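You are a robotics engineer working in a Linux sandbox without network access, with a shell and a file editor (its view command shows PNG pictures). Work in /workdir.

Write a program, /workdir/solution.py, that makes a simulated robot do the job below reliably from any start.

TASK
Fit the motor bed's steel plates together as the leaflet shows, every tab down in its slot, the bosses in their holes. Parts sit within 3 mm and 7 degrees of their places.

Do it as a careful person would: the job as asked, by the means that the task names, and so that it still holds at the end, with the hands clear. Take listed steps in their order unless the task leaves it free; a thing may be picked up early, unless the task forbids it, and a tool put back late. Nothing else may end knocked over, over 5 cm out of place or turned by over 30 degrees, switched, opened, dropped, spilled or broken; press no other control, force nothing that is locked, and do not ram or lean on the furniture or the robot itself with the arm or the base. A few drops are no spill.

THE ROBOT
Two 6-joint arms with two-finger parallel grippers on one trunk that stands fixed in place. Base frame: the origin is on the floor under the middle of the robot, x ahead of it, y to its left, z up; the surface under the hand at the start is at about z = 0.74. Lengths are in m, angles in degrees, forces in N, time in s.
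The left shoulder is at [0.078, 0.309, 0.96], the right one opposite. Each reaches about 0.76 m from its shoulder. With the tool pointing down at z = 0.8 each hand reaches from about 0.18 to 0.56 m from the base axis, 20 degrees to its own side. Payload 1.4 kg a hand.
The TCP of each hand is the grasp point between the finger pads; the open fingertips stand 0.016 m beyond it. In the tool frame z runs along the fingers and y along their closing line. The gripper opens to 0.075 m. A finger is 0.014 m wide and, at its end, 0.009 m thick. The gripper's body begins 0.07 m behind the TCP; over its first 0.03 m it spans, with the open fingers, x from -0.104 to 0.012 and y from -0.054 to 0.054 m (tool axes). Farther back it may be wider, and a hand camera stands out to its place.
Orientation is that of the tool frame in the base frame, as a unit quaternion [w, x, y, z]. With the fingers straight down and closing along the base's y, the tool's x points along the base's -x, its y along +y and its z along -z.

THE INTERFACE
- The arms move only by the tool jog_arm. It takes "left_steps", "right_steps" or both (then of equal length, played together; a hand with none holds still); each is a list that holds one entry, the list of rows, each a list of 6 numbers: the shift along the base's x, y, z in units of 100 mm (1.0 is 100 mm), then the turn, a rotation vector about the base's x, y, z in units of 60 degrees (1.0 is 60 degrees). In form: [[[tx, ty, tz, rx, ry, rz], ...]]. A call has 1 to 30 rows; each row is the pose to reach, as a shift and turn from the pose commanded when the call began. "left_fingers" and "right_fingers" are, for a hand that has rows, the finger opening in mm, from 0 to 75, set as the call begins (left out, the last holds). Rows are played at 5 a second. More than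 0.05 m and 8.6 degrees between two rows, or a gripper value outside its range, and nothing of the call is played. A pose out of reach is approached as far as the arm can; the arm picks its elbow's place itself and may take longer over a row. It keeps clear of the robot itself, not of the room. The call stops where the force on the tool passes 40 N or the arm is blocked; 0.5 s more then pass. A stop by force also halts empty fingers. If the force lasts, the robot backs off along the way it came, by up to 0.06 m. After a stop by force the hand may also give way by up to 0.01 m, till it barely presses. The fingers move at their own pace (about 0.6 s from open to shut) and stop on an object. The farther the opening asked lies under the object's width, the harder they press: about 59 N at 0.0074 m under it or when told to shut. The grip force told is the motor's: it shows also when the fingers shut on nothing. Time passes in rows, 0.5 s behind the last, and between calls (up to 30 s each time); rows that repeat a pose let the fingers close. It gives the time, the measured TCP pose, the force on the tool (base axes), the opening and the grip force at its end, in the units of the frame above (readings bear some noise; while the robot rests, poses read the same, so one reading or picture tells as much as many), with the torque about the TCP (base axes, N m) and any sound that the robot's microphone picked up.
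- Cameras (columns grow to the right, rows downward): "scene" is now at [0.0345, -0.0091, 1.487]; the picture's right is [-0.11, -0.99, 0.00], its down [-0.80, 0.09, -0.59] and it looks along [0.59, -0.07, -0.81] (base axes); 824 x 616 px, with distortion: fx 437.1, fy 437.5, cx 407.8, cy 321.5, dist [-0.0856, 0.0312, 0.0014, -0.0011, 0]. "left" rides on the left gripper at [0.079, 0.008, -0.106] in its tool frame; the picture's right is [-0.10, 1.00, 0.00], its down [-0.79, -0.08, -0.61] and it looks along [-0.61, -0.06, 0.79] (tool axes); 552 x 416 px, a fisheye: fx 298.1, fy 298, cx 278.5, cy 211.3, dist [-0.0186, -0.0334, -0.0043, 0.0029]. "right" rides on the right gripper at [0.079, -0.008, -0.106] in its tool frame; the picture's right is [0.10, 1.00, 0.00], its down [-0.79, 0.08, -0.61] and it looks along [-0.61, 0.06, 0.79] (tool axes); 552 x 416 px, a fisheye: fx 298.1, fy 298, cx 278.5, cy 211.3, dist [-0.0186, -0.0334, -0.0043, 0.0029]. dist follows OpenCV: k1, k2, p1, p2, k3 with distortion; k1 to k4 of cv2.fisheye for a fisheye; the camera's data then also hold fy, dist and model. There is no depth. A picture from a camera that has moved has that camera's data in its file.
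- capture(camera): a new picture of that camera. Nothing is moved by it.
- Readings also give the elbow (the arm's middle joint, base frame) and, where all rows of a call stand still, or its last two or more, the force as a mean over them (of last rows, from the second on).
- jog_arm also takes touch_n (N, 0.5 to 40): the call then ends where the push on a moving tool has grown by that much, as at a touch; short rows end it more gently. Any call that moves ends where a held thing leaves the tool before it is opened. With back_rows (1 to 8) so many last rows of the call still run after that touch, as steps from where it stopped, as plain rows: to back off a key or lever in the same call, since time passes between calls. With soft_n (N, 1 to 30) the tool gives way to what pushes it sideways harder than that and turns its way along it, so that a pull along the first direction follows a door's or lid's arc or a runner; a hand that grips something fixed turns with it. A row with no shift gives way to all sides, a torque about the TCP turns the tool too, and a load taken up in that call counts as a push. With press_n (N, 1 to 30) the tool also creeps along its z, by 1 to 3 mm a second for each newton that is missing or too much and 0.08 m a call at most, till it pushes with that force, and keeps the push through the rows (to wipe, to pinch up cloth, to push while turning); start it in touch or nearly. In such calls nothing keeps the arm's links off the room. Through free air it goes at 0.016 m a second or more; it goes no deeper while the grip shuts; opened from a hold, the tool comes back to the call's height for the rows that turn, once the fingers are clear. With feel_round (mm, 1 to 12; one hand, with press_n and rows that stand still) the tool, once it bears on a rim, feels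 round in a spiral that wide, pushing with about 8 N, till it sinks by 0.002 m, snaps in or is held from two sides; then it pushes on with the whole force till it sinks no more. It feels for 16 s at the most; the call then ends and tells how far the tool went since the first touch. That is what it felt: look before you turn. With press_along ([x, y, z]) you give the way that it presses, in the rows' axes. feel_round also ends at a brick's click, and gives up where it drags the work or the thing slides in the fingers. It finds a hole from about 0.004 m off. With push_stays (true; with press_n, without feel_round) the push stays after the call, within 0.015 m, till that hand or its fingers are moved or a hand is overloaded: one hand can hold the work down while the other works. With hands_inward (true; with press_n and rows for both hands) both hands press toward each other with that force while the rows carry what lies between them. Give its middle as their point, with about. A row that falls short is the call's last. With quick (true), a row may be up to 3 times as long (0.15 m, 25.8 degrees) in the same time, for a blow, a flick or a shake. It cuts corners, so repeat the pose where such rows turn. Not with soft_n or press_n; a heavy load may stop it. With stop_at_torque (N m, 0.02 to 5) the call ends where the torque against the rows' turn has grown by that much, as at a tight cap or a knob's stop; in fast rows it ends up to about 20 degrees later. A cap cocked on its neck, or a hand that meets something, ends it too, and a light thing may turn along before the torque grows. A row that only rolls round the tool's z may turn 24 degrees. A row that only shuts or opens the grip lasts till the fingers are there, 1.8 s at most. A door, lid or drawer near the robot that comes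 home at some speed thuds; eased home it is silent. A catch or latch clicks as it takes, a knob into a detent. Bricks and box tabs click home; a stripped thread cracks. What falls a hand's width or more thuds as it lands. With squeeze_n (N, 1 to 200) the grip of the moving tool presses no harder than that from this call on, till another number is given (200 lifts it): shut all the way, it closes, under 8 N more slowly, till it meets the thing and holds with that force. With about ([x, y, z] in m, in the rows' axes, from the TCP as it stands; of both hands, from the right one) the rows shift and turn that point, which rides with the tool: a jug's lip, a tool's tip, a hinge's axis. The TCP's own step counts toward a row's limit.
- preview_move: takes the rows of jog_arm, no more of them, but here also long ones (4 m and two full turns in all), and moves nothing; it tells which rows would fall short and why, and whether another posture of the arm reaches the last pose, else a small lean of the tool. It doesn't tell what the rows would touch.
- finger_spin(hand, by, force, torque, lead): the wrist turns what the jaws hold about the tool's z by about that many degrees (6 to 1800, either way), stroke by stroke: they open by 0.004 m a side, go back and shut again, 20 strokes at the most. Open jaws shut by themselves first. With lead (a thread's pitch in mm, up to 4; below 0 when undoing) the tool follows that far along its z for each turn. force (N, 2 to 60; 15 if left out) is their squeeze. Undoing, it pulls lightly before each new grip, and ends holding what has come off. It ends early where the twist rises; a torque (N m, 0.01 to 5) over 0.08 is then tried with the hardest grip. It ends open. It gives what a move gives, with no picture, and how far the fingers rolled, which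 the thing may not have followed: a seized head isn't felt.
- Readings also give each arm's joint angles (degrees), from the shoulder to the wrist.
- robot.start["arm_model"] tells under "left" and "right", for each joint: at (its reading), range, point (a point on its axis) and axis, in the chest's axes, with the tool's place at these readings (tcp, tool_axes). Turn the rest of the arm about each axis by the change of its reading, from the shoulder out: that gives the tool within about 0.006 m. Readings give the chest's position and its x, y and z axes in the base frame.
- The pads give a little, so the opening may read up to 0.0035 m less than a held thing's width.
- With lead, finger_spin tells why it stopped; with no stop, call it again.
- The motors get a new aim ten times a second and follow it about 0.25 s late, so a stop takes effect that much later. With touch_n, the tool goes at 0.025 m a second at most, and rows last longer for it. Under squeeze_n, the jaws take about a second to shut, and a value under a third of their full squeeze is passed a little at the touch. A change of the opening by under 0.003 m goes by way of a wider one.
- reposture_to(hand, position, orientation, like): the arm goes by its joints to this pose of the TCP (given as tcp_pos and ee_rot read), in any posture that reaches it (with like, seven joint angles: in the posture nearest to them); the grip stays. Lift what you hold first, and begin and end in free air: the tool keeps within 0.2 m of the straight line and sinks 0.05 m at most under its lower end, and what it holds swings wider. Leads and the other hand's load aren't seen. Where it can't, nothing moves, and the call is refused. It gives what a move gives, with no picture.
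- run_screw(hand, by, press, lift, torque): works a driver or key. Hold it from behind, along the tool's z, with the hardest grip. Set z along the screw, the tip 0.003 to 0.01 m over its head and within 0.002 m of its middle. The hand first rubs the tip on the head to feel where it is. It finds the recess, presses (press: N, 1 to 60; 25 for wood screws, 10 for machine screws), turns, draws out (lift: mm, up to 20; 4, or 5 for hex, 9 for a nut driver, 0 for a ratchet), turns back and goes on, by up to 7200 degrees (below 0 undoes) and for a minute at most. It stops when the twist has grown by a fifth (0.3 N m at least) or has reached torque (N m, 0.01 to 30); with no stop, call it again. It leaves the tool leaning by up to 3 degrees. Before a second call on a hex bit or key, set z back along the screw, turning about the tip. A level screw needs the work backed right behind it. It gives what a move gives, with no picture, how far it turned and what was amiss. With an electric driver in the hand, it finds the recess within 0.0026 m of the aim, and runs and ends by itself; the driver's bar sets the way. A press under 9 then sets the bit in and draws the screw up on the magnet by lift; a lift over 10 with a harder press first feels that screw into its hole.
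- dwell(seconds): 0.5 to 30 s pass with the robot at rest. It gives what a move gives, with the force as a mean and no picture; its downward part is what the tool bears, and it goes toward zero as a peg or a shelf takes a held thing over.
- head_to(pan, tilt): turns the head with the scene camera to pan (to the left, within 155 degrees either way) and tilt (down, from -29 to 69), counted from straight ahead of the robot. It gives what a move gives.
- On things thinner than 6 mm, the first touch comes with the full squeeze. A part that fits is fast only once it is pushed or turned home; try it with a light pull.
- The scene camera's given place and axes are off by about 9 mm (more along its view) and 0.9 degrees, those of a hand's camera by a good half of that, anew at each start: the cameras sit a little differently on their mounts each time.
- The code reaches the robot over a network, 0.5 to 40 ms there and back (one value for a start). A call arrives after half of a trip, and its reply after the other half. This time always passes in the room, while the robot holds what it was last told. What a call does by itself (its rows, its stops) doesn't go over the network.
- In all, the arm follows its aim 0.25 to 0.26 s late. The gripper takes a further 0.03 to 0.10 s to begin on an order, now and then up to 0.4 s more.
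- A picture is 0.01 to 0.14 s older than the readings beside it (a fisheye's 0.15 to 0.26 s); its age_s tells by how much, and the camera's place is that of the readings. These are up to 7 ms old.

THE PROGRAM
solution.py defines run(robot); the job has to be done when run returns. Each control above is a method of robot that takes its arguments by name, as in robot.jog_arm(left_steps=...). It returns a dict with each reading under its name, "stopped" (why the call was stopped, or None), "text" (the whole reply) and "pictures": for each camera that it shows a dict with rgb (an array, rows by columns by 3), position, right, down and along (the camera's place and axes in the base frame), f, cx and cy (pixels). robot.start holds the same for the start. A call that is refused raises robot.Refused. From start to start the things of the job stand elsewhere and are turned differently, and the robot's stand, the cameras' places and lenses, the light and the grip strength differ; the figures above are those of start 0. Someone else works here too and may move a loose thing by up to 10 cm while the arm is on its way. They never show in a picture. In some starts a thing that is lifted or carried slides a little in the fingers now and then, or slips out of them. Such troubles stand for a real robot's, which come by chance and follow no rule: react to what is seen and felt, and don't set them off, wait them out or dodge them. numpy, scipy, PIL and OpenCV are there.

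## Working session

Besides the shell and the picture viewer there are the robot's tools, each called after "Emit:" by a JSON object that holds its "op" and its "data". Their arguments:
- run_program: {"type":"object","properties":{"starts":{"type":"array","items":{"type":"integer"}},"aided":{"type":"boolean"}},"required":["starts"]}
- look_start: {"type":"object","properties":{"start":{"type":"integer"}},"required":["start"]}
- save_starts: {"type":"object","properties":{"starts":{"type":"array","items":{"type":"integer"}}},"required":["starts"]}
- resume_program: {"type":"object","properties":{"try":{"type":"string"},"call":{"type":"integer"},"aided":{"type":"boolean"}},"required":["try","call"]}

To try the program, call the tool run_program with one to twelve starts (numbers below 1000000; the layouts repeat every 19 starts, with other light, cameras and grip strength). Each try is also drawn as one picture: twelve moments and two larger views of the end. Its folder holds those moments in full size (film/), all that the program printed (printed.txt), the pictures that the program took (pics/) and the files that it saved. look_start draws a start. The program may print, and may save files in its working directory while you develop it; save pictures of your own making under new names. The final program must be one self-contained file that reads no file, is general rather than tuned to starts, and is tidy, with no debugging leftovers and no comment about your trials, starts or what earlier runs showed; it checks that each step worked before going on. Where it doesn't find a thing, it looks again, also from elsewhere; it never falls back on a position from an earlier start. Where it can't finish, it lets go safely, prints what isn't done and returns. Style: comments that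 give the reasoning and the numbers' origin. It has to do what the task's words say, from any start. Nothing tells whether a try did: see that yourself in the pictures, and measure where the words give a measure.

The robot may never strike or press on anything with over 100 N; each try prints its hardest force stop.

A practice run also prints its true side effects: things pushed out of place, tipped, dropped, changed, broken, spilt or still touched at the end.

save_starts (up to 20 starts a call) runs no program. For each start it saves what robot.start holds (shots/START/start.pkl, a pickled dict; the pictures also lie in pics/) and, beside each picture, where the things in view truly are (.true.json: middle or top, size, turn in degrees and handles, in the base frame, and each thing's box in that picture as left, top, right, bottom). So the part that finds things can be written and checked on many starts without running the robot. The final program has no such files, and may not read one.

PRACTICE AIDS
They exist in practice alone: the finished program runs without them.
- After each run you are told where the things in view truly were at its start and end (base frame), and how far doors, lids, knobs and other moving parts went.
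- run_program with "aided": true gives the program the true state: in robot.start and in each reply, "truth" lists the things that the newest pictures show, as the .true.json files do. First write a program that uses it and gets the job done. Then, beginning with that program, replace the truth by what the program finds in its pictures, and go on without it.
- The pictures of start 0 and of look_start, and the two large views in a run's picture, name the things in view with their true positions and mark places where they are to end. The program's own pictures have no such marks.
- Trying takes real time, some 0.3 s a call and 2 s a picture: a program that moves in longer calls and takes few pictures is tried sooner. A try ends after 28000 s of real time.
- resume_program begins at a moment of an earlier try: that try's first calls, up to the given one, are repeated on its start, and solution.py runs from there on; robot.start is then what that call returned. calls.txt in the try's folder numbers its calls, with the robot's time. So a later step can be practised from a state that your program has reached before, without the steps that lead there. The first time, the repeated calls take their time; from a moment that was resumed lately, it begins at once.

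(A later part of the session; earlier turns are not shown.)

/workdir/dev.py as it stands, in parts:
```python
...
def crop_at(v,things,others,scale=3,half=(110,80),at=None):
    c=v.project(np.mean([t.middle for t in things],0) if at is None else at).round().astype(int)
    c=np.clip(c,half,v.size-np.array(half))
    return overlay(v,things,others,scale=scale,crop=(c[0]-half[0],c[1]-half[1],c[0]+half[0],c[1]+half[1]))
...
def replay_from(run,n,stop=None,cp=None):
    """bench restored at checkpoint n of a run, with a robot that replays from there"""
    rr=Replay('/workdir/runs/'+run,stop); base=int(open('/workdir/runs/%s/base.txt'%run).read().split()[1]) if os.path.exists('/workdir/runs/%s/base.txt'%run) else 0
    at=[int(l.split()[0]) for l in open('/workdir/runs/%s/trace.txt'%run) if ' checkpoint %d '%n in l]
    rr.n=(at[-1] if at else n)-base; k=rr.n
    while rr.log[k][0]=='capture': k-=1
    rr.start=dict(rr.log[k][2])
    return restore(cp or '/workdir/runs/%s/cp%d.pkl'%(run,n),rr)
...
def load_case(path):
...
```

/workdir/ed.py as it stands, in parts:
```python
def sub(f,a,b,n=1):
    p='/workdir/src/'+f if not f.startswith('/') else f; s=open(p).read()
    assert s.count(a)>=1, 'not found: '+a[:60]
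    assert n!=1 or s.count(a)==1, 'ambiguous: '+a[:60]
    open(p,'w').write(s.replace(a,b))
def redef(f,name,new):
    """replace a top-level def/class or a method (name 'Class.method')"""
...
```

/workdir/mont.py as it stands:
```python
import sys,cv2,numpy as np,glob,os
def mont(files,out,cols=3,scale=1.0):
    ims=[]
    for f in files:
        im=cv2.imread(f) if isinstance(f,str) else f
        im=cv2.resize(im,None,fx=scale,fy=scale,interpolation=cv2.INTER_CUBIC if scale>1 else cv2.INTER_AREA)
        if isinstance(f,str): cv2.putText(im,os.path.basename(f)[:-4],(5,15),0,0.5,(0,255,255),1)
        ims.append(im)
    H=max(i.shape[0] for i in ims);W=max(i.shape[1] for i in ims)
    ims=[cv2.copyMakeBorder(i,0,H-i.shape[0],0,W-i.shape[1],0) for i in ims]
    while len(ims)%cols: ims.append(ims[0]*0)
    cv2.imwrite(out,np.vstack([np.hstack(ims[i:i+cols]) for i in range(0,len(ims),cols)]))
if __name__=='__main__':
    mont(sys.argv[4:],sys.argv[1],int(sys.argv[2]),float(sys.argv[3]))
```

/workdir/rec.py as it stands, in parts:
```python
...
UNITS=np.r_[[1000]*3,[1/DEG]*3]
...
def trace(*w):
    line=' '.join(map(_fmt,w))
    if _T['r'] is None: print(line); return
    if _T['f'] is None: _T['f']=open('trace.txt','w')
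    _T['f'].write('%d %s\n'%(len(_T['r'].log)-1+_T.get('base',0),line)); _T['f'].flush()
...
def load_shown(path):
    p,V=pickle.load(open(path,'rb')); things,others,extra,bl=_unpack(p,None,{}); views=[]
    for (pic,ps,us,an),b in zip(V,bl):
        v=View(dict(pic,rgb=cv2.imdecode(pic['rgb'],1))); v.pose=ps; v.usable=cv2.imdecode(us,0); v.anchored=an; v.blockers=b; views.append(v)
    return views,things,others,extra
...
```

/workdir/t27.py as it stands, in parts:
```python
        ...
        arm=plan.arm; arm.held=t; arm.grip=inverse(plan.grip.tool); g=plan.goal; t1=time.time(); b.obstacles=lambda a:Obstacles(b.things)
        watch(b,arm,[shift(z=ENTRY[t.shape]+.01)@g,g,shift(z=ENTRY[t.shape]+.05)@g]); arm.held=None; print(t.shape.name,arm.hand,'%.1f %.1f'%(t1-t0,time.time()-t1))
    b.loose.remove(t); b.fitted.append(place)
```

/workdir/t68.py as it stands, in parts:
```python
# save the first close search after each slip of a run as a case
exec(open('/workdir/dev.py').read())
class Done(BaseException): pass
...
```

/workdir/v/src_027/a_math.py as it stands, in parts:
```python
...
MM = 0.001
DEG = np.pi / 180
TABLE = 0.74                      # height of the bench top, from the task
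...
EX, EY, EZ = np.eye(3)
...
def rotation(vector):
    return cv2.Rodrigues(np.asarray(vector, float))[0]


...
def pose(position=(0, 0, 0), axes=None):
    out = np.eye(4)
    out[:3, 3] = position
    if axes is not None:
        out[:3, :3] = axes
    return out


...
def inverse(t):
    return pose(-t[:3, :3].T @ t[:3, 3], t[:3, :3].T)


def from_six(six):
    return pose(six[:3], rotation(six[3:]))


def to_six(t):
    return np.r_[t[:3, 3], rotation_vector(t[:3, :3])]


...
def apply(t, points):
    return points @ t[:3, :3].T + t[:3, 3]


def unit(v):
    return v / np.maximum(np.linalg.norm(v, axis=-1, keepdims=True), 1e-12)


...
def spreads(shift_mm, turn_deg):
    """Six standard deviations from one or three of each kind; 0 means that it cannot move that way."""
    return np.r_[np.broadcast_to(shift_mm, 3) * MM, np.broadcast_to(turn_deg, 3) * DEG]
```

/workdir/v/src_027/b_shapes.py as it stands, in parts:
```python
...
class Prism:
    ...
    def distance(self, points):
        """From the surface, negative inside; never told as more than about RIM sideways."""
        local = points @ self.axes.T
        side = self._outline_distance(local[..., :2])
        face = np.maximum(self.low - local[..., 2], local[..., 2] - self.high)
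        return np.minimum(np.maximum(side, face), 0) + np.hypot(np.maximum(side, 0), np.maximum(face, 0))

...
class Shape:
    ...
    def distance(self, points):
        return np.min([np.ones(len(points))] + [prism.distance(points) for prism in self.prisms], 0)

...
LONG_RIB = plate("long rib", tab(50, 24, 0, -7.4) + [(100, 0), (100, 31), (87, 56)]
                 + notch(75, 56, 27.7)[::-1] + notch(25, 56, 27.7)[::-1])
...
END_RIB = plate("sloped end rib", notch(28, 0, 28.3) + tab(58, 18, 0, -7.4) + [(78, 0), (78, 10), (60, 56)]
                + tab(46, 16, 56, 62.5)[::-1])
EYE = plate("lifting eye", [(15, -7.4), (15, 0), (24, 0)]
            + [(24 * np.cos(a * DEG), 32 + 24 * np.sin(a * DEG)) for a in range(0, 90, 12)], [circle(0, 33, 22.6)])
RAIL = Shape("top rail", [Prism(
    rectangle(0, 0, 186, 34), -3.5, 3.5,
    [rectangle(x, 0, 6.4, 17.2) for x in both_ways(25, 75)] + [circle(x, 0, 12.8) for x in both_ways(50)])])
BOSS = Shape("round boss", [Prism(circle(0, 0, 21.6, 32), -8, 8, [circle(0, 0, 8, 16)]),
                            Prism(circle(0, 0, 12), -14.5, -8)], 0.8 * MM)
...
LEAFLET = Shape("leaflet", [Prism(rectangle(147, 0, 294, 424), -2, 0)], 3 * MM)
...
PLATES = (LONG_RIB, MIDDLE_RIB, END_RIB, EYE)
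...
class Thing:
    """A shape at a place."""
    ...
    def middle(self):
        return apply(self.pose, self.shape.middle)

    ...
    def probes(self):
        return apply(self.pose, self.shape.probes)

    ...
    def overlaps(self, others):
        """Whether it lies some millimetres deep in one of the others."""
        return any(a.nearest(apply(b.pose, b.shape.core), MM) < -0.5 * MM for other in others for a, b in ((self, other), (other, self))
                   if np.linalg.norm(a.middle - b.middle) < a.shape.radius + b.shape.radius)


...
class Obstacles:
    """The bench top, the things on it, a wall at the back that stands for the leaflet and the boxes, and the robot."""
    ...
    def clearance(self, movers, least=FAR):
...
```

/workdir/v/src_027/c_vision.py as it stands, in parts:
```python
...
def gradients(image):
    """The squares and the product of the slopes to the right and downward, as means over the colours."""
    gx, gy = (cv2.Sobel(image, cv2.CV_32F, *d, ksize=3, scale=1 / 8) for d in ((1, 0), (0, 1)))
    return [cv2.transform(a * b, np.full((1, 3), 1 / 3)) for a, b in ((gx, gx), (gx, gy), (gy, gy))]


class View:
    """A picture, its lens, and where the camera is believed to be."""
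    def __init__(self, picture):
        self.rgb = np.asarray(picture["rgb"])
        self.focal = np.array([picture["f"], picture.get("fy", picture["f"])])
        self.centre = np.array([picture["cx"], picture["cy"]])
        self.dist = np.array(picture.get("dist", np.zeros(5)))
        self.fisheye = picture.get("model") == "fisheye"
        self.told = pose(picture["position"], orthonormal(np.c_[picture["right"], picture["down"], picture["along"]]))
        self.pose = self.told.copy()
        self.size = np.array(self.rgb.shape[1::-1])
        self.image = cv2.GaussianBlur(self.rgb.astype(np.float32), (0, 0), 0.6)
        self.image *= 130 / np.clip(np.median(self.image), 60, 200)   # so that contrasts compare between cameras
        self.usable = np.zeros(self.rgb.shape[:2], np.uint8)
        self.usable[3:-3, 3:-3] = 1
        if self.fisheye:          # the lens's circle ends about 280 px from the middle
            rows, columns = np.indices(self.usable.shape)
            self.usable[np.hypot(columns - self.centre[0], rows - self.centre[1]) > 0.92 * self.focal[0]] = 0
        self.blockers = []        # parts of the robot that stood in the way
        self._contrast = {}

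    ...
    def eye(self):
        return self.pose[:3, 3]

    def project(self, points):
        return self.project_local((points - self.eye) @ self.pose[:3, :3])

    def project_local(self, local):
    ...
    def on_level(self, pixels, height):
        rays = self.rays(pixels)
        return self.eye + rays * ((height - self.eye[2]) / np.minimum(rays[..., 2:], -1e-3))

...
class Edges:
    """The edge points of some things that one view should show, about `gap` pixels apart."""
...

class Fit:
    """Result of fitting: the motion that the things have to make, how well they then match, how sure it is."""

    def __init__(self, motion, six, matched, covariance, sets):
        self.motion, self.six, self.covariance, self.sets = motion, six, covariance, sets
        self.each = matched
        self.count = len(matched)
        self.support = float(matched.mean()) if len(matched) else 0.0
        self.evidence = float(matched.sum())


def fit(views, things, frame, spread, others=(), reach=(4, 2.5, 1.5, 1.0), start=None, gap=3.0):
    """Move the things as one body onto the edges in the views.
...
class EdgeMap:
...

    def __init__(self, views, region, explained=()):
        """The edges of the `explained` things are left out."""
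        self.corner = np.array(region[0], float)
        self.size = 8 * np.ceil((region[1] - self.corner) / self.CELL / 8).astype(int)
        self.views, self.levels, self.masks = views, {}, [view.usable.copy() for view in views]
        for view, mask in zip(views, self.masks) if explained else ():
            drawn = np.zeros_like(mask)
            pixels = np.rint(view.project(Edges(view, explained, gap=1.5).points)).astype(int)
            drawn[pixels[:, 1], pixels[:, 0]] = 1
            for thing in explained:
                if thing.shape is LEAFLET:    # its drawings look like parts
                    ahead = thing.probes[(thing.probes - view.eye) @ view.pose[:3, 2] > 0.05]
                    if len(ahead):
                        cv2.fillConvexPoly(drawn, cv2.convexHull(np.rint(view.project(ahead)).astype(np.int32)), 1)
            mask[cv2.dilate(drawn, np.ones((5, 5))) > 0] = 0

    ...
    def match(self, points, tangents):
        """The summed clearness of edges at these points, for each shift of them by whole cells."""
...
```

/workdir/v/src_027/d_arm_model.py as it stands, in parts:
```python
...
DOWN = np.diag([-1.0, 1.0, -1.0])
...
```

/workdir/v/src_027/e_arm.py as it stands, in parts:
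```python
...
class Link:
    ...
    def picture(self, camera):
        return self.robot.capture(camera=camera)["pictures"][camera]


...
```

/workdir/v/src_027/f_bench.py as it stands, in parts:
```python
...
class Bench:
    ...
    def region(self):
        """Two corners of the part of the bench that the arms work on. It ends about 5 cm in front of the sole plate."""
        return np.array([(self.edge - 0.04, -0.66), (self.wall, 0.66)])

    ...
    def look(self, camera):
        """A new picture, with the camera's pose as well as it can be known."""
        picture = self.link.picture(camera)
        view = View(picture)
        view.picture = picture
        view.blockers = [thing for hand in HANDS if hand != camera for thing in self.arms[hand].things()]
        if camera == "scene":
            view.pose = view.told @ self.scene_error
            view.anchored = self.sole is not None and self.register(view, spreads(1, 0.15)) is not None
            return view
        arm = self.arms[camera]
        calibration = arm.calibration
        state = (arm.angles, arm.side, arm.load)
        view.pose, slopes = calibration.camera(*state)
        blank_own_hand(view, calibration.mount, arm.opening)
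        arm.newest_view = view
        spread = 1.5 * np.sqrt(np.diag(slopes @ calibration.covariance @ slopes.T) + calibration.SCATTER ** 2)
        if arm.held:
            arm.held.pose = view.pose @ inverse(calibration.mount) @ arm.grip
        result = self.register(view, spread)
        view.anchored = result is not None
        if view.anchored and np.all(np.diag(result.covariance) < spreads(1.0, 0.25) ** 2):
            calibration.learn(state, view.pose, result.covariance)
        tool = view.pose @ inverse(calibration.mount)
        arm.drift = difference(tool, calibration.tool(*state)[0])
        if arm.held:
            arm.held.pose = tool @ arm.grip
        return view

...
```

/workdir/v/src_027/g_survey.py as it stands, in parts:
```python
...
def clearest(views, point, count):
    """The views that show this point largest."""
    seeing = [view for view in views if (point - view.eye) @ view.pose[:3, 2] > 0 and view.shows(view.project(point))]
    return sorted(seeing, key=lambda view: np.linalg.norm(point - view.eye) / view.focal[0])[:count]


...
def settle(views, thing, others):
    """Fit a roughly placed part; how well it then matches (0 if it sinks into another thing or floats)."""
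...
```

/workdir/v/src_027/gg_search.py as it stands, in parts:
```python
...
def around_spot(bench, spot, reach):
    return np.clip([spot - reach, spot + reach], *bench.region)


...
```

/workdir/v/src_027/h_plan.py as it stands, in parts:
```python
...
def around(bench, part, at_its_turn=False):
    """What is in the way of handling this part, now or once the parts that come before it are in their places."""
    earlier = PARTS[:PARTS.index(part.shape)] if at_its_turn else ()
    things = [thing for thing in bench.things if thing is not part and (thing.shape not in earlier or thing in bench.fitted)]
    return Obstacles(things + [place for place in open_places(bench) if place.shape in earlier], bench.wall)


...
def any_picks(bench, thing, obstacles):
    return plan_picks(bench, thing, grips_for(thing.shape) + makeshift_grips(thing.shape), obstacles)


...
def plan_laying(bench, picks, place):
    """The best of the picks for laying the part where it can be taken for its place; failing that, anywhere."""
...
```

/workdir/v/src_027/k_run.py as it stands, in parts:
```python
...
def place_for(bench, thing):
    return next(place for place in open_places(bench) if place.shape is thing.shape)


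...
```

```bash
cd /workdir && cat > /tmp/e.py <<'E'
from ed import *
sub('c_vision.py','''        self.blockers = []        # parts of the robot that stood in the way
''','''        self.picture = picture
        self.anchored = False     # whether the sole plate in the picture has confirmed the pose
        self.blockers = []        # parts of the robot that stood in the way
''')
sub('f_bench.py','''        picture = self.link.picture(camera)
        view = View(picture)
        view.picture = picture
''','''        view = View(self.link.picture(camera))
''')
sub('c_vision.py','''class Fit:
''','''def unexplained(view, things):
    """The view without the pixels on which the edges of these things lie."""
    drawn = np.zeros_like(view.usable)
    pixels = np.rint(view.project(Edges(view, things, gap=1.5).points)).astype(int)
    drawn[pixels[:, 1], pixels[:, 0]] = 1
    for thing in things:
        if thing.shape is LEAFLET:    # its drawings look like parts
            ahead = thing.probes[(thing.probes - view.eye) @ view.pose[:3, 2] > 0.05]
            if len(ahead):
                cv2.fillConvexPoly(drawn, cv2.convexHull(np.rint(view.project(ahead)).astype(np.int32)), 1)
    view = copy.copy(view)
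    view.usable, view.contrasts = view.usable * (cv2.dilate(drawn, np.ones((5, 5))) == 0), {}
    return view


class Fit:
''')
sub('c_vision.py','self._contrast','self.contrasts',0)
redef('c_vision.py','EdgeMap.__init__','''
    def __init__(self, views, region, explained=()):
        """The edges of the `explained` things are left out."""
        self.corner = np.array(region[0], float)
        self.size = 8 * np.ceil((region[1] - self.corner) / self.CELL / 8).astype(int)
        self.views, self.levels = views, {}
        self.masks = [(unexplained(view, explained) if explained else view).usable for view in views]
''')
open('src/c_vision.py','a').write('''

def all_turns(shape, step):
    """Axes, `step` degrees apart, for every way that a flat part can be turned. Turned over, it looks the same."""
    flat = np.eye(3) if shape is RAIL else rotation(EX * 90 * DEG)
    turns = [rotation(np.array([np.cos(way), np.sin(way), 0]) * tilt * DEG) @ rotation(EZ * spin * DEG) @ flat
             for tilt in np.linspace(0, 90, round(90 / step) + 1)
             for way in np.linspace(0, 2 * np.pi, max(1, round(360 / step * np.sin(tilt * DEG))), endpoint=False)
             for spin in np.arange(0, 180 if shape is RAIL else 360, step)]
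    return np.array([axes for axes in turns if abs(axes[2, 0]) * shape.box[1, 0] < 65 * MM])    # nothing props it higher


class EdgeVolume:
    """How well the views agree that an edge runs through each cell over a region of the bench, for 13 directions.

    It serves to find a part that has fallen and may lean any way, so it is best given views of the unexplained edges.
    """
    CELL, LAYERS, FULL = 3 * MM, 40, 50
    WAYS = unit(np.array(list(itertools.product((1, 0, -1), repeat=3))[:13], np.float32))

    def __init__(self, views, region):
        self.corner = np.r_[region[0], TABLE]
        self.size = np.r_[2 * np.ceil((region[1] - region[0]) / self.CELL / 2).astype(int), self.LAYERS]
        floor = self.corner + self.CELL * np.dstack([*np.indices(self.size[:2]), np.zeros(self.size[:2])])
        edges = []
        for view in views:
            xx, xy, yy = gradients(view.image)
            blur = max(0.7, view.focal[0] * 2 * MM / np.linalg.norm(view.on_level(view.centre, TABLE) - view.eye))
            edges.append(cv2.GaussianBlur(np.dstack([yy - xx, -2 * xy]) * (view.usable / (xx + yy + 36))[..., None], (0, 0), blur))
        self.fine = np.zeros((len(self.WAYS), self.LAYERS, *self.size[:2]), np.int8)
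        for layer in range(self.LAYERS):
            total = sum(self._agreement(view, found, floor + EZ * layer * self.CELL) for view, found in zip(views, edges))
            self.fine[:, layer] = np.clip(np.rint(total * self.FULL * 5 / max(len(views), 5) ** 0.5 / 5 ** 0.5), -127, 127).transpose(2, 0, 1)

    def _agreement(self, view, edges, points):
        """Clearness times the cosine of twice the angle between each way, as the view sees it, and the edge there."""
        sight = unit((points - view.eye) @ view.pose[:3, :3]).astype(np.float32)
        pixels = np.where(sight[..., 2:] > 0.3, view.project_local(sight), -9).astype(np.float32)
        cosine, sine = cv2.remap(edges, pixels, None, cv2.INTER_LINEAR).transpose(2, 0, 1)[..., None]
        ways = self.WAYS @ view.pose[:3, :3].astype(np.float32)
        depth = (sight @ ways.T + ways[:, 2]) / np.maximum(1 + sight[..., 2:], 0.1)
        right, down = ways[:, 0] - sight[..., :1] * depth, ways[:, 1] - sight[..., 1:2] * depth
        return cosine * (right * right - down * down) + sine * 2 * right * down

    def _ways(self, tangents):
        return np.abs(tangents @ self.WAYS.T).argmax(-1)

    def _sweep(self, shape, points, tangents):
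        """For each turn of the shape its best spot, in cells of twice the size, with its lowest point up to 66 mm high."""
        rows, columns = self.size[:2] // 2
        pooled = self.fine.reshape(len(self.WAYS), -1, 2, rows, 2, columns, 2).sum((2, 4, 6), dtype=np.int16) // 4
        # Laid out in one row, a shift of all the spots at once is a slice.
        layers = np.pad(pooled, ((0, 0), (1, 40), (0, 0), (0, 0))).reshape(len(self.WAYS), -1)
        strides, count, hits = np.array([columns, 1, rows * columns]), 12 * rows * columns, []
        for axes in all_turns(shape, np.clip(0.8 / shape.radius, 8, 15)):
            turned = points @ axes.T
            lift = EZ * (MM - turned[:, 2].min())
            score = np.zeros(count, np.int16)
            starts = (np.rint((turned + lift) / (2 * self.CELL)).astype(int) + [0, 0, 1]) @ strides
            for way, start in zip(self._ways(tangents @ axes.T).tolist(), np.maximum(starts, 0).tolist()):
                score += layers[way, start:start + count]
            z, x, y = np.unravel_index(score.argmax(), (12, rows, columns))
            hits.append((score.max(), pose(self.corner + lift + self.CELL * (2 * np.array([x, y, z]) + [0.5, 0.5, 0]), axes)))
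        return np.array([place for _, place in sorted(hits, key=lambda hit: -hit[0])])

    def _score(self, places, points, tangents):
        axes = places[..., :3, :3].swapaxes(-1, -2)
        cells = np.rint((points @ axes + places[..., None, :3, 3] - self.corner) / self.CELL).astype(int)
        inside = np.all((cells >= 0) & (cells < self.size), -1)
        x, y, z = np.moveaxis(cells * inside[..., None], -1, 0)
        return np.mean(self.fine[self._ways(tangents @ axes[:, :1]), z, x, y] * inside, -1)

    def find(self, shape, keep):
        """The poses in which the outline of a flat part matches best."""
        thickness = np.argmin(shape.box[1] - shape.box[0])
        outline = shape.sharp & (np.abs(shape.tangents[:, thickness]) < 0.5)
        # A long edge of anything would do for the long sides, so the short ones are given as many points.
        long = np.abs(shape.tangents[:, 0]) > 0.8
        groups = [np.flatnonzero(outline & group) for group in (long, ~long)]
        chosen = np.transpose([group[np.argsort(shape.rank[group])[:64]] for group in groups]).ravel()
        points, tangents = shape.points[chosen] - shape.middle, shape.tangents[chosen]
        places = self._sweep(shape, points[:64], tangents[:64])[:300]
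        for size in np.repeat([5, 3, 2, 1], 5) * MM:      # climb: each takes the best of twelve steps, or stays
            steps = np.vstack([np.zeros(6), np.eye(6), -np.eye(6)]) * np.repeat([size, 1.5 * size / shape.radius], 3)
            tried = places[:, None] @ np.array([from_six(step) for step in steps])
            scores = self._score(tried, points, tangents)
            places = tried[np.arange(len(places)), scores.argmax(1)]
        kept = []
        for place in places[np.argsort(-scores.max(1))] @ pose(-shape.middle):
            if len(kept) < keep and all(np.abs(shape.distance(apply(inverse(other) @ place, shape.probes))).max() > 6 * MM for other in kept):
                kept.append(place)
        return kept
''')
E
PYTHONPATH=. python3 /tmp/e.py; cat > t69.py <<'E'
exec(open('/workdir/dev.py').read())
ims=[]
for c in sys.argv[1:]:
    b,views,_=load_case('v/cases/%s.pkl'%c); t=b.missing[0]; t0=time.process_time()
    V=[unexplained(v,b.things) for v in views]; vol=EdgeVolume(V,around_spot(b,t.middle[:2],0.26)); t1=time.process_time()
    P=vol.find(t.shape,6); t2=time.process_time(); print(c,t.shape.name,'%.1f %.1f'%(t1-t0,t2-t1))
    R=[]
    for p in P:
        th=Thing(t.shape,p); m0=th.middle; m=settle(V,th,b.things); print('  ',m0.round(3),th.middle.round(3),th.pose[2,:3].round(2),round(m,2)); R.append(th)
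    ims.append(np.hstack([crop_at(v,[R[0]],b.things,2,(80,60)) for v in clearest(views,R[0].middle,3)]))
cv2.imwrite('v/m.jpg',np.vstack(ims))
E
python3 t69.py 027_77_297 027_81_390 027_73_109
```

```text
027_77_297 lifting eye 3.0 4.3
   [ 0.42 -0.15  0.77] [ 0.42 -0.15  0.77] [-0.07  0.76  0.64] 0.73
   [ 0.42 -0.15  0.77] [ 0.42 -0.15  0.77] [-0.06  0.76  0.64] 0.72
   [ 0.42 -0.15  0.77] [ 0.42 -0.15  0.77] [-0.06  0.77  0.64] 0.72
   [ 0.42 -0.15  0.77] [ 0.42 -0.15  0.77] [-0.06  0.77  0.64] 0.74
   [ 0.42 -0.15  0.77] [ 0.42 -0.15  0.76] [-0.29  0.89  0.36] 0.0
   [ 0.41 -0.15  0.77] [ 0.41 -0.15  0.77] [0.16 0.89 0.44] 0.0
027_81_390 top rail 2.9 5.5
   [ 0.49 -0.08  0.81] [ 0.49 -0.08  0.81] [ 0.11 -0.12  0.99] 0.8
   [ 0.5  -0.08  0.81] [ 0.49 -0.08  0.81] [ 0.11 -0.12  0.99] 0.81
   [ 0.49 -0.08  0.81] [ 0.5  -0.08  0.81] [ 0.12 -0.8   0.58] 0.0
   [ 0.5  -0.08  0.81] [ 0.49 -0.08  0.81] [ 0.1  -0.11  0.99] 0.78
   [ 0.49 -0.08  0.81] [ 0.49 -0.08  0.81] [ 0.08 -0.76  0.65] 0.0
   [ 0.49 -0.08  0.81] [ 0.49 -0.08  0.81] [ 0.11 -0.12  0.99] 0.81
027_73_109 top rail 3.3 7.3
   [ 0.69 -0.01  0.74] [ 0.69 -0.01  0.74] [-0. -0.  1.] 0.8
   [ 0.69 -0.01  0.75] [ 0.69 -0.01  0.74] [-0. -0.  1.] 0.8
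   [ 0.69 -0.01  0.75] [ 0.69 -0.01  0.74] [-0. -0.  1.] 0.8
   [ 0.69 -0.01  0.75] [ 0.69 -0.01  0.74] [-0. -0.  1.] 0.8
   [ 0.69 -0.01  0.75] [ 0.69 -0.01  0.74] [-0. -0.  1.] 0.8
   [ 0.69 -0.01  0.75] [ 0.69 -0.01  0.74] [-0. -0.  1.] 0.79
```

```bash
cd /workdir && cat > t70.py <<'E'
exec(open('/workdir/dev.py').read())
cv2.setNumThreads(1)
def best(views,shape,known,region):
    V=[unexplained(v,known) for v in views]; R=[]
    for p in EdgeVolume(V,region).find(shape,6):
        th=Thing(shape,p); R.append((settle(V,th,known),th))
    return max(R,key=lambda e:e[0])
for c in sys.argv[1:]:
    b,views,_=load_case('v/cases/%s.pkl'%c); t=b.missing[0]; region=around_spot(b,t.middle[:2],0.26); out=[]
    if t.shape is not BOSS:
        m,th=best(views,t.shape,b.things,region); b.loose.append(th); out.append('own %.2f |'%m)
    for shape in PLATES+(RAIL,):
        m,th=best(views,shape,b.things,region); out.append('neg %.2f'%m)
        near=sorted((k for k in b.things if k.shape is shape),key=lambda k:np.linalg.norm(k.middle-t.middle))
        if near and np.linalg.norm(near[0].middle[:2]-t.middle[:2])<0.2:
            m,th=best(views,shape,[k for k in b.things if k is not near[0]],region)
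            out.append('%s%s %.2f err %.0f |'%(shape.name[-6:],'F'*(near[0] in b.fitted),m,1000*np.abs(near[0].shape.distance(apply(inverse(near[0].pose),th.probes))).max()))
    print(c,*out,flush=True)
E
(python3 t70.py 027_77_297 027_72_364 025_66_54 027_73_68 > v/a.out 2>&1 & python3 t70.py 027_81_390 025_67_90 027_72_436 027_73_109 > v/b.out 2>&1; wait); cat v/a.out v/b.out
```

```text
027_77_297 own 0.74 | neg 0.00 ng ribF 0.00 err 56 | neg 0.19 le ribF 0.72 err 1 | neg 0.20 nd ribF 0.63 err 2 | neg 0.00 ng eye 0.74 err 1 | neg 0.00
027_72_364 own 0.79 | neg 0.50 ng ribF 0.50 err 144 | neg 0.23 neg 0.40 neg 0.59 neg 0.38 p rail 0.79 err 0 |
025_66_54 neg 0.00 neg 0.00 neg 0.00 neg 0.00 neg 0.00 p rail 0.78 err 1 |
027_73_68 neg 0.00 ng rib 0.00 err 303 | neg 0.32 neg 0.33 neg 0.43 ng eye 0.43 err 404 | neg 0.00
027_81_390 own 0.81 | neg 0.00 ng ribF 0.58 err 2 | neg 0.23 le ribF 0.61 err 1 | neg 0.28 nd ribF 0.00 err 220 | neg 0.12 ng eyeF 0.12 err 73 | neg 0.00 p rail 0.81 err 0 |
025_67_90 neg 0.00 ng rib 0.51 err 29 | neg 0.00 neg 0.00 neg 0.00 ng eye 0.00 err 212 | neg 0.00
027_72_436 neg 0.00 neg 0.00 neg 0.29 neg 0.00 neg 0.00
027_73_109 own 0.80 | neg 0.25 neg 0.00 neg 0.27 neg 0.00 neg 0.34 p rail 0.80 err 0 |
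```

```bash
cd /workdir && cat > t71.py <<'E'
exec(open('/workdir/dev.py').read())
def report(V,th,known):
    m=settle(V,th,known); W=clearest(V,th.middle,5); out=[]
    for v in W:
        r=fit([v],[th],th.pose,spreads(0.01,0.01),known,reach=(1,)); out.append('%d/%d:%.2f'%(r.count,len(Edges(views[V.index(v)],[th],known)),r.support))
    return '%s %.2f ov%d cl%.1f %s'%(th.middle.round(3),m,th.overlaps(known),Obstacles(known).clearance([th])*1000,' '.join(out))
ims=[]
for c,shape,hide in (('027_72_364',EYE,0),('027_72_364',LONG_RIB,0),('027_73_68',LONG_RIB,1),('027_73_68',EYE,1),('025_67_90',EYE,1),('027_81_390',END_RIB,1),('027_77_297',LONG_RIB,1)):
    b,views,_=load_case('v/cases/%s.pkl'%c); t=b.missing[0]; region=around_spot(b,t.middle[:2],0.26); known=b.things
    if t.shape is not BOSS:
        V=[unexplained(v,known) for v in views]; th=Thing(t.shape,EdgeVolume(V,region).find(t.shape,1)[0]); settle(V,th,known); known=known+[th]
    k=sorted((k for k in b.things if k.shape is shape),key=lambda k:np.linalg.norm(k.middle-t.middle))[0]
    if hide: known=[o for o in known if o is not k]
    V=[unexplained(v,known) for v in views]; print(c,shape.name)
    if hide: print('  true',report(V,Thing(shape,k.pose),known))
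    R=[Thing(shape,p) for p in EdgeVolume(V,region).find(shape,6)]
    R=sorted(R,key=lambda th:-settle(V,Thing(shape,th.pose),known))
    print('  best',report(V,R[0],known))
    ims.append(np.hstack([crop_at(v,[R[0]],known,2,(70,45)) for v in (clearest(views,R[0].middle,3)*3)[:3]]))
cv2.imwrite('v/m.jpg',np.vstack(ims[:4]))
E
python3 t71.py
```

```text
027_72_364 lifting eye
  best [ 0.47 -0.18  0.77] 0.59 ov0 cl0.1 47/60:0.84 49/58:0.73 32/42:0.33
027_72_364 long rib
  best [ 0.46 -0.15  0.78] 0.50 ov0 cl-1.3 162/212:0.60 154/204:0.60 115/132:0.25
027_73_68 long rib
  true [ 0.52 -0.29  0.78] 0.00 ov1 cl-4.0 119/134:0.88
  best [ 0.63 -0.55  0.78] 0.00 ov0 cl-10.3 97/97:0.65 110/110:0.22 56/56:0.27
027_73_68 lifting eye
  true [ 0.47 -0.18  0.78] 0.70 ov0 cl-0.5 89/131:0.85
  best [ 0.6  -0.56  0.77] 0.43 ov0 cl-3.0 52/52:0.85 71/71:0.23 23/23:0.32
025_67_90 lifting eye
  true [ 0.39 -0.23  0.78] 0.64 ov0 cl-0.2 57/109:0.26 66/105:0.77
  best [ 0.61 -0.38  0.8 ] 0.00 ov0 cl25.0 75/75:0.17 40/40:0.58 25/25:0.42 45/45:0.06
027_81_390 sloped end rib
  true [ 0.5  -0.07  0.78] 0.65 ov0 cl-1.5 58/90:0.74
  best [ 0.5  -0.25  0.77] 0.00 ov1 cl-4.3 96/108:0.27 102/104:0.49 5/80:0.01 31/86:0.20
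027_77_297 long rib
  true [ 0.45 -0.05  0.77] 0.67 ov0 cl-0.6 94/189:0.79 79/152:0.72 102/147:0.87 59/109:0.86
  best [ 0.45 -0.07  0.8 ] 0.00 ov1 cl-2.4 232/324:0.15
```

View /workdir/v/m.jpg

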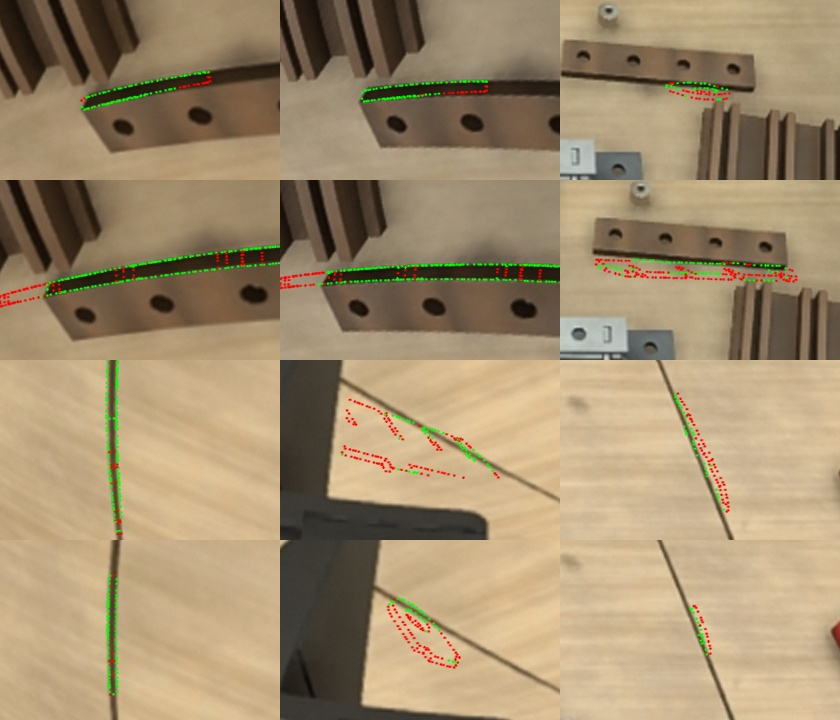

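```bash
cd /workdir && awk '$1>=356 && $1<=380' runs/027_start72/trace.txt | grep "review\|near top\|miss\|width" | cut -c1-110; cat > t72.py <<'E'
exec(open('/workdir/dev.py').read())
b=replay_from('027_start72',522); t=[t for t in b.loose if t.shape is BOSS][0]; print(t.middle.round(3),t.pose[2,:3],t.moves,t.balks)
picks=any_picks(b,t,around(b,t)); print(len(picks),[(p.arm.hand,round(p.cost,1),(to_six(inverse(pose(axes=DOWN))@p.grip.tool)*UNITS).round(0).tolist()) for p in picks[:6]])
print(Obstacles([o for o in b.things if o is not t],floor=0).clearance([t]))
t0=time.process_time(); print(plan_laying(b,picks,place_for(b,t)) if picks else None,time.process_time()-t0)
E
grep checkpoint runs/027_start72/trace.txt | awk '$1>=520 && $1<=530'; python3 t72.py
```

```text
360 near top rail [0.56 1.43 -1.59 -0.67 0.60 0.08] 0.85 290
362 miss [0.34 -0.51 9.62 -0.24 -0.20 -0.23]
363 width 0.20
366 near top rail [-10.70 5.36 0.79 -3.80 0.27 -4.32] 0.22 414
380 review sole plate [-0.00 -0.00 0.00 0.00 0.00 0.01] 0.78 1761
380 review short plate stand [1.65 1.89 0.00 0.00 0.00 0.19] 0.83 336
380 review long plate stand [0.99 -0.16 0.00 0.00 0.00 0.00] 0.81 649
380 review rail rest [0.07 -0.16 0.00 0.00 0.00 0.02] 0.73 643
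380 review boss block [-8.35 32.16 0.00 0.00 0.00 -5.61] 0.84 486
380 near top rail [0.05 0.00 -0.05 0.54 -0.03 0.04] 0.83 887
380 near top rail [-3.98 -23.06 -2.52 -21.22 -2.54 -2.08] 0.46 875
524 checkpoint 522 t 1444.80 wall 2554 cpu 383 MB 306
524 checkpoint 522 t 1444.80 wall 2568 cpu 389 MB 306Traceback (most recent call last):
  File "/workdir/t72.py", line 2, in <module>
    b=replay_from('027_start72',522); t=[t for t in b.loose if t.shape is BOSS][0]; print(t.middle.round(3),t.pose[2,:3],t.moves,t.balks)
                                        ~~~~~~~~~~~~~~~~~~~~~~~~~~~~~~~~~~~~~~~^^^
IndexError: list index out of range
```

```bash
cd /workdir && sed -i 's/t=\[t for t in b.loose if t.shape is BOSS\]\[0\]/t=b.missing.pop(); b.loose.append(t)/' t72.py && python3 t72.py; awk '$1>=356 && $1<=364' runs/027_start72/trace.txt | grep -v misfit | cut -c1-120; awk '/did not come/{print FILENAME, prev2, prev1} {prev2=prev1; prev1=$0}' runs/02[4-7]*/trace.txt | grep -v start77 | cut -c1-120
```

```text
[ 0.47 -0.36  0.75] [ 0.04  0.   -1.  ] 7 1
22 [('right', np.float64(2.6), [-0.0, 0.0, 10.0, 0.0, 180.0, 0.0]), ('right', np.float64(3.2), [-0.0, 0.0, 14.0, 0.0, 180.0, 0.0]), ('right', np.float64(4.0), [-0.0, 0.0, 18.0, 0.0, 180.0, 0.0]), ('right', np.float64(4.0), [-0.0, 0.0, 16.0, 0.0, 180.0, 0.0]), ('right', np.float64(4.0), [-6.0, 0.0, 17.0, 0.0, 154.0, 0.0]), ('right', np.float64(4.1), [-6.0, 0.0, 13.0, 0.0, 154.0, 0.0])]
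0.025
None 2.7314961949999996
356 FITTED top rail [-0.62 0.12 0.01 -0.56 0.07 -0.24] 0.77 581
356 checkpoint 354 t 985.30 wall 1780 cpu 284 MB 306
358 TAKE top rail right 3.44 34.00 [3.42 0.00 -14.43 0.00 -20.00 0.00]
360 near top rail [0.56 1.43 -1.59 -0.67 0.60 0.08] 0.85 290
362 miss [0.34 -0.51 9.62 -0.24 -0.20 -0.23]
363 width 0.20
364 TROUBLE the top rail did not come between the fingers as it should
364 LOSE top rail [0.535 -0.004 0.742]
364 checkpoint 364 t 1007.60 wall 1800 cpu 287 MB 306
runs/025_start66/trace.txt 488 miss [8.63 -1.05 11.71 -0.25 -1.47 0.13] 489 width 0.00
runs/027_start72/trace.txt 362 miss [0.34 -0.51 9.62 -0.24 -0.20 -0.23] 363 width 0.20
runs/027_start76/trace.txt 433 miss [0.21 -0.40 6.25 -0.25 -0.06 -0.01] 434 width 0.10
```

```bash
cd /workdir && cat > t73.py <<'E'
exec(open('/workdir/dev.py').read())
ims=[]
for f in ('s0534_found','s0570_found','s0607_held','s0620_fitted'):
    views,things,others,extra=load_shown('runs/027_start72/%s.pkl'%f); t=things[0]
    row=[crop_at(v,[],others,5,(22,22),at=t.middle) for v in views[:2]]+[crop_at(v,[t],others,5,(22,22)) for v in views[:2]]
    ims.append(np.hstack(row))
cv2.imwrite('v/m.jpg',np.vstack(ims))
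E
python3 t73.py; python3 - <<'E'
import glob,re,numpy as np,collections
D=collections.defaultdict(list)
for f in glob.glob('/workdir/runs/02[4-7]*/trace.txt'):
    for l in open(f):
        if ' TAKE ' in l: name=l.split(' TAKE ')[1].split()[1]; p=float(l.split()[-2])
        m=re.match(r'\d+ miss \[(.*)\]',l)
        if m: v=list(map(float,m.group(1).split())); D[name,'flat' if p<-35 else 'steep'].append(v[:3])
for k,v in sorted(D.items()): v=np.array(v); print(k,len(v),'z pct',np.percentile(v[:,2],[2,25,50,75,90,98]).round(1),'xy 90',np.percentile(np.hypot(v[:,0],v[:,1]),90).round(1))
E
```

```text
('boss', 'flat') 31 z pct [-2.2 -0.2  0.9  1.8  4.5  6.1] xy 90 2.7
('boss', 'steep') 114 z pct [-1.6 -0.4  0.2  1.1  1.9  2.8] xy 90 2.1
('end', 'flat') 4 z pct [-0.4 -0.1  0.1  0.3  0.3  0.3] xy 90 1.5
('end', 'steep') 49 z pct [-0.8 -0.1  0.2  0.6  0.8  1.7] xy 90 1.8
('eye', 'flat') 14 z pct [-0.7 -0.3  0.   1.1  1.6  1.7] xy 90 1.8
('eye', 'steep') 54 z pct [-1.  -0.2  0.5  1.2  2.4  5.8] xy 90 2.9
('middle', 'flat') 1 z pct [-0.3 -0.3 -0.3 -0.3 -0.3 -0.3] xy 90 0.6
('middle', 'steep') 54 z pct [-1.5 -0.4 -0.   0.5  1.3  2.3] xy 90 1.9
('rail', 'flat') 36 z pct [-1.2  0.5  1.   2.2  4.3  7.5] xy 90 2.8
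('rail', 'steep') 57 z pct [-0.8  0.2  0.6  1.3  2.   5.9] xy 90 2.1
('rib', 'flat') 2 z pct [0.2 0.7 1.2 1.7 2.  2.2] xy 90 2.5
('rib', 'steep') 51 z pct [-1.9 -0.7 -0.1  0.6  1.1  1.7] xy 90 2.0
```

View /workdir/v/m.jpg

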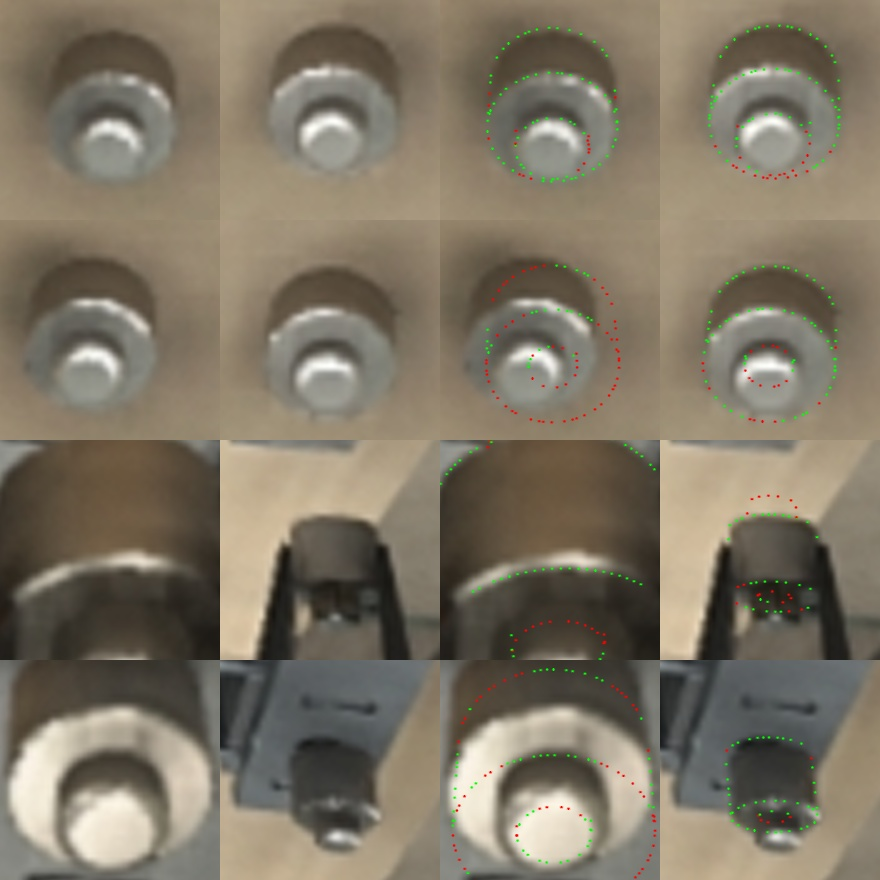

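```bash
cd /workdir && wc -l src/*.py && ls v/cases
```

```text
   117 src/a_math.py
   233 src/b_shapes.py
   458 src/c_vision.py
   187 src/d_arm_model.py
   183 src/e_arm.py
   223 src/f_bench.py
   210 src/g_survey.py
   132 src/gg_search.py
   357 src/h_plan.py
   109 src/i_handle.py
   234 src/ii_drag.py
   234 src/j_fit.py
   160 src/k_run.py
  2837 total
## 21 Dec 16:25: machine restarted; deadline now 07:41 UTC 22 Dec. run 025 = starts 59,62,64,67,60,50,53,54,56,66
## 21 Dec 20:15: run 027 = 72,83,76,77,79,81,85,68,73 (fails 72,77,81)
025_66_490.pkl
025_66_505.pkl
025_66_54.pkl
025_66_78.pkl
025_67_90.pkl
027_72_364.pkl
027_72_436.pkl
027_73_109.pkl
027_73_557.pkl
027_73_68.pkl
027_77_297.pkl
027_81_390.pkl
```

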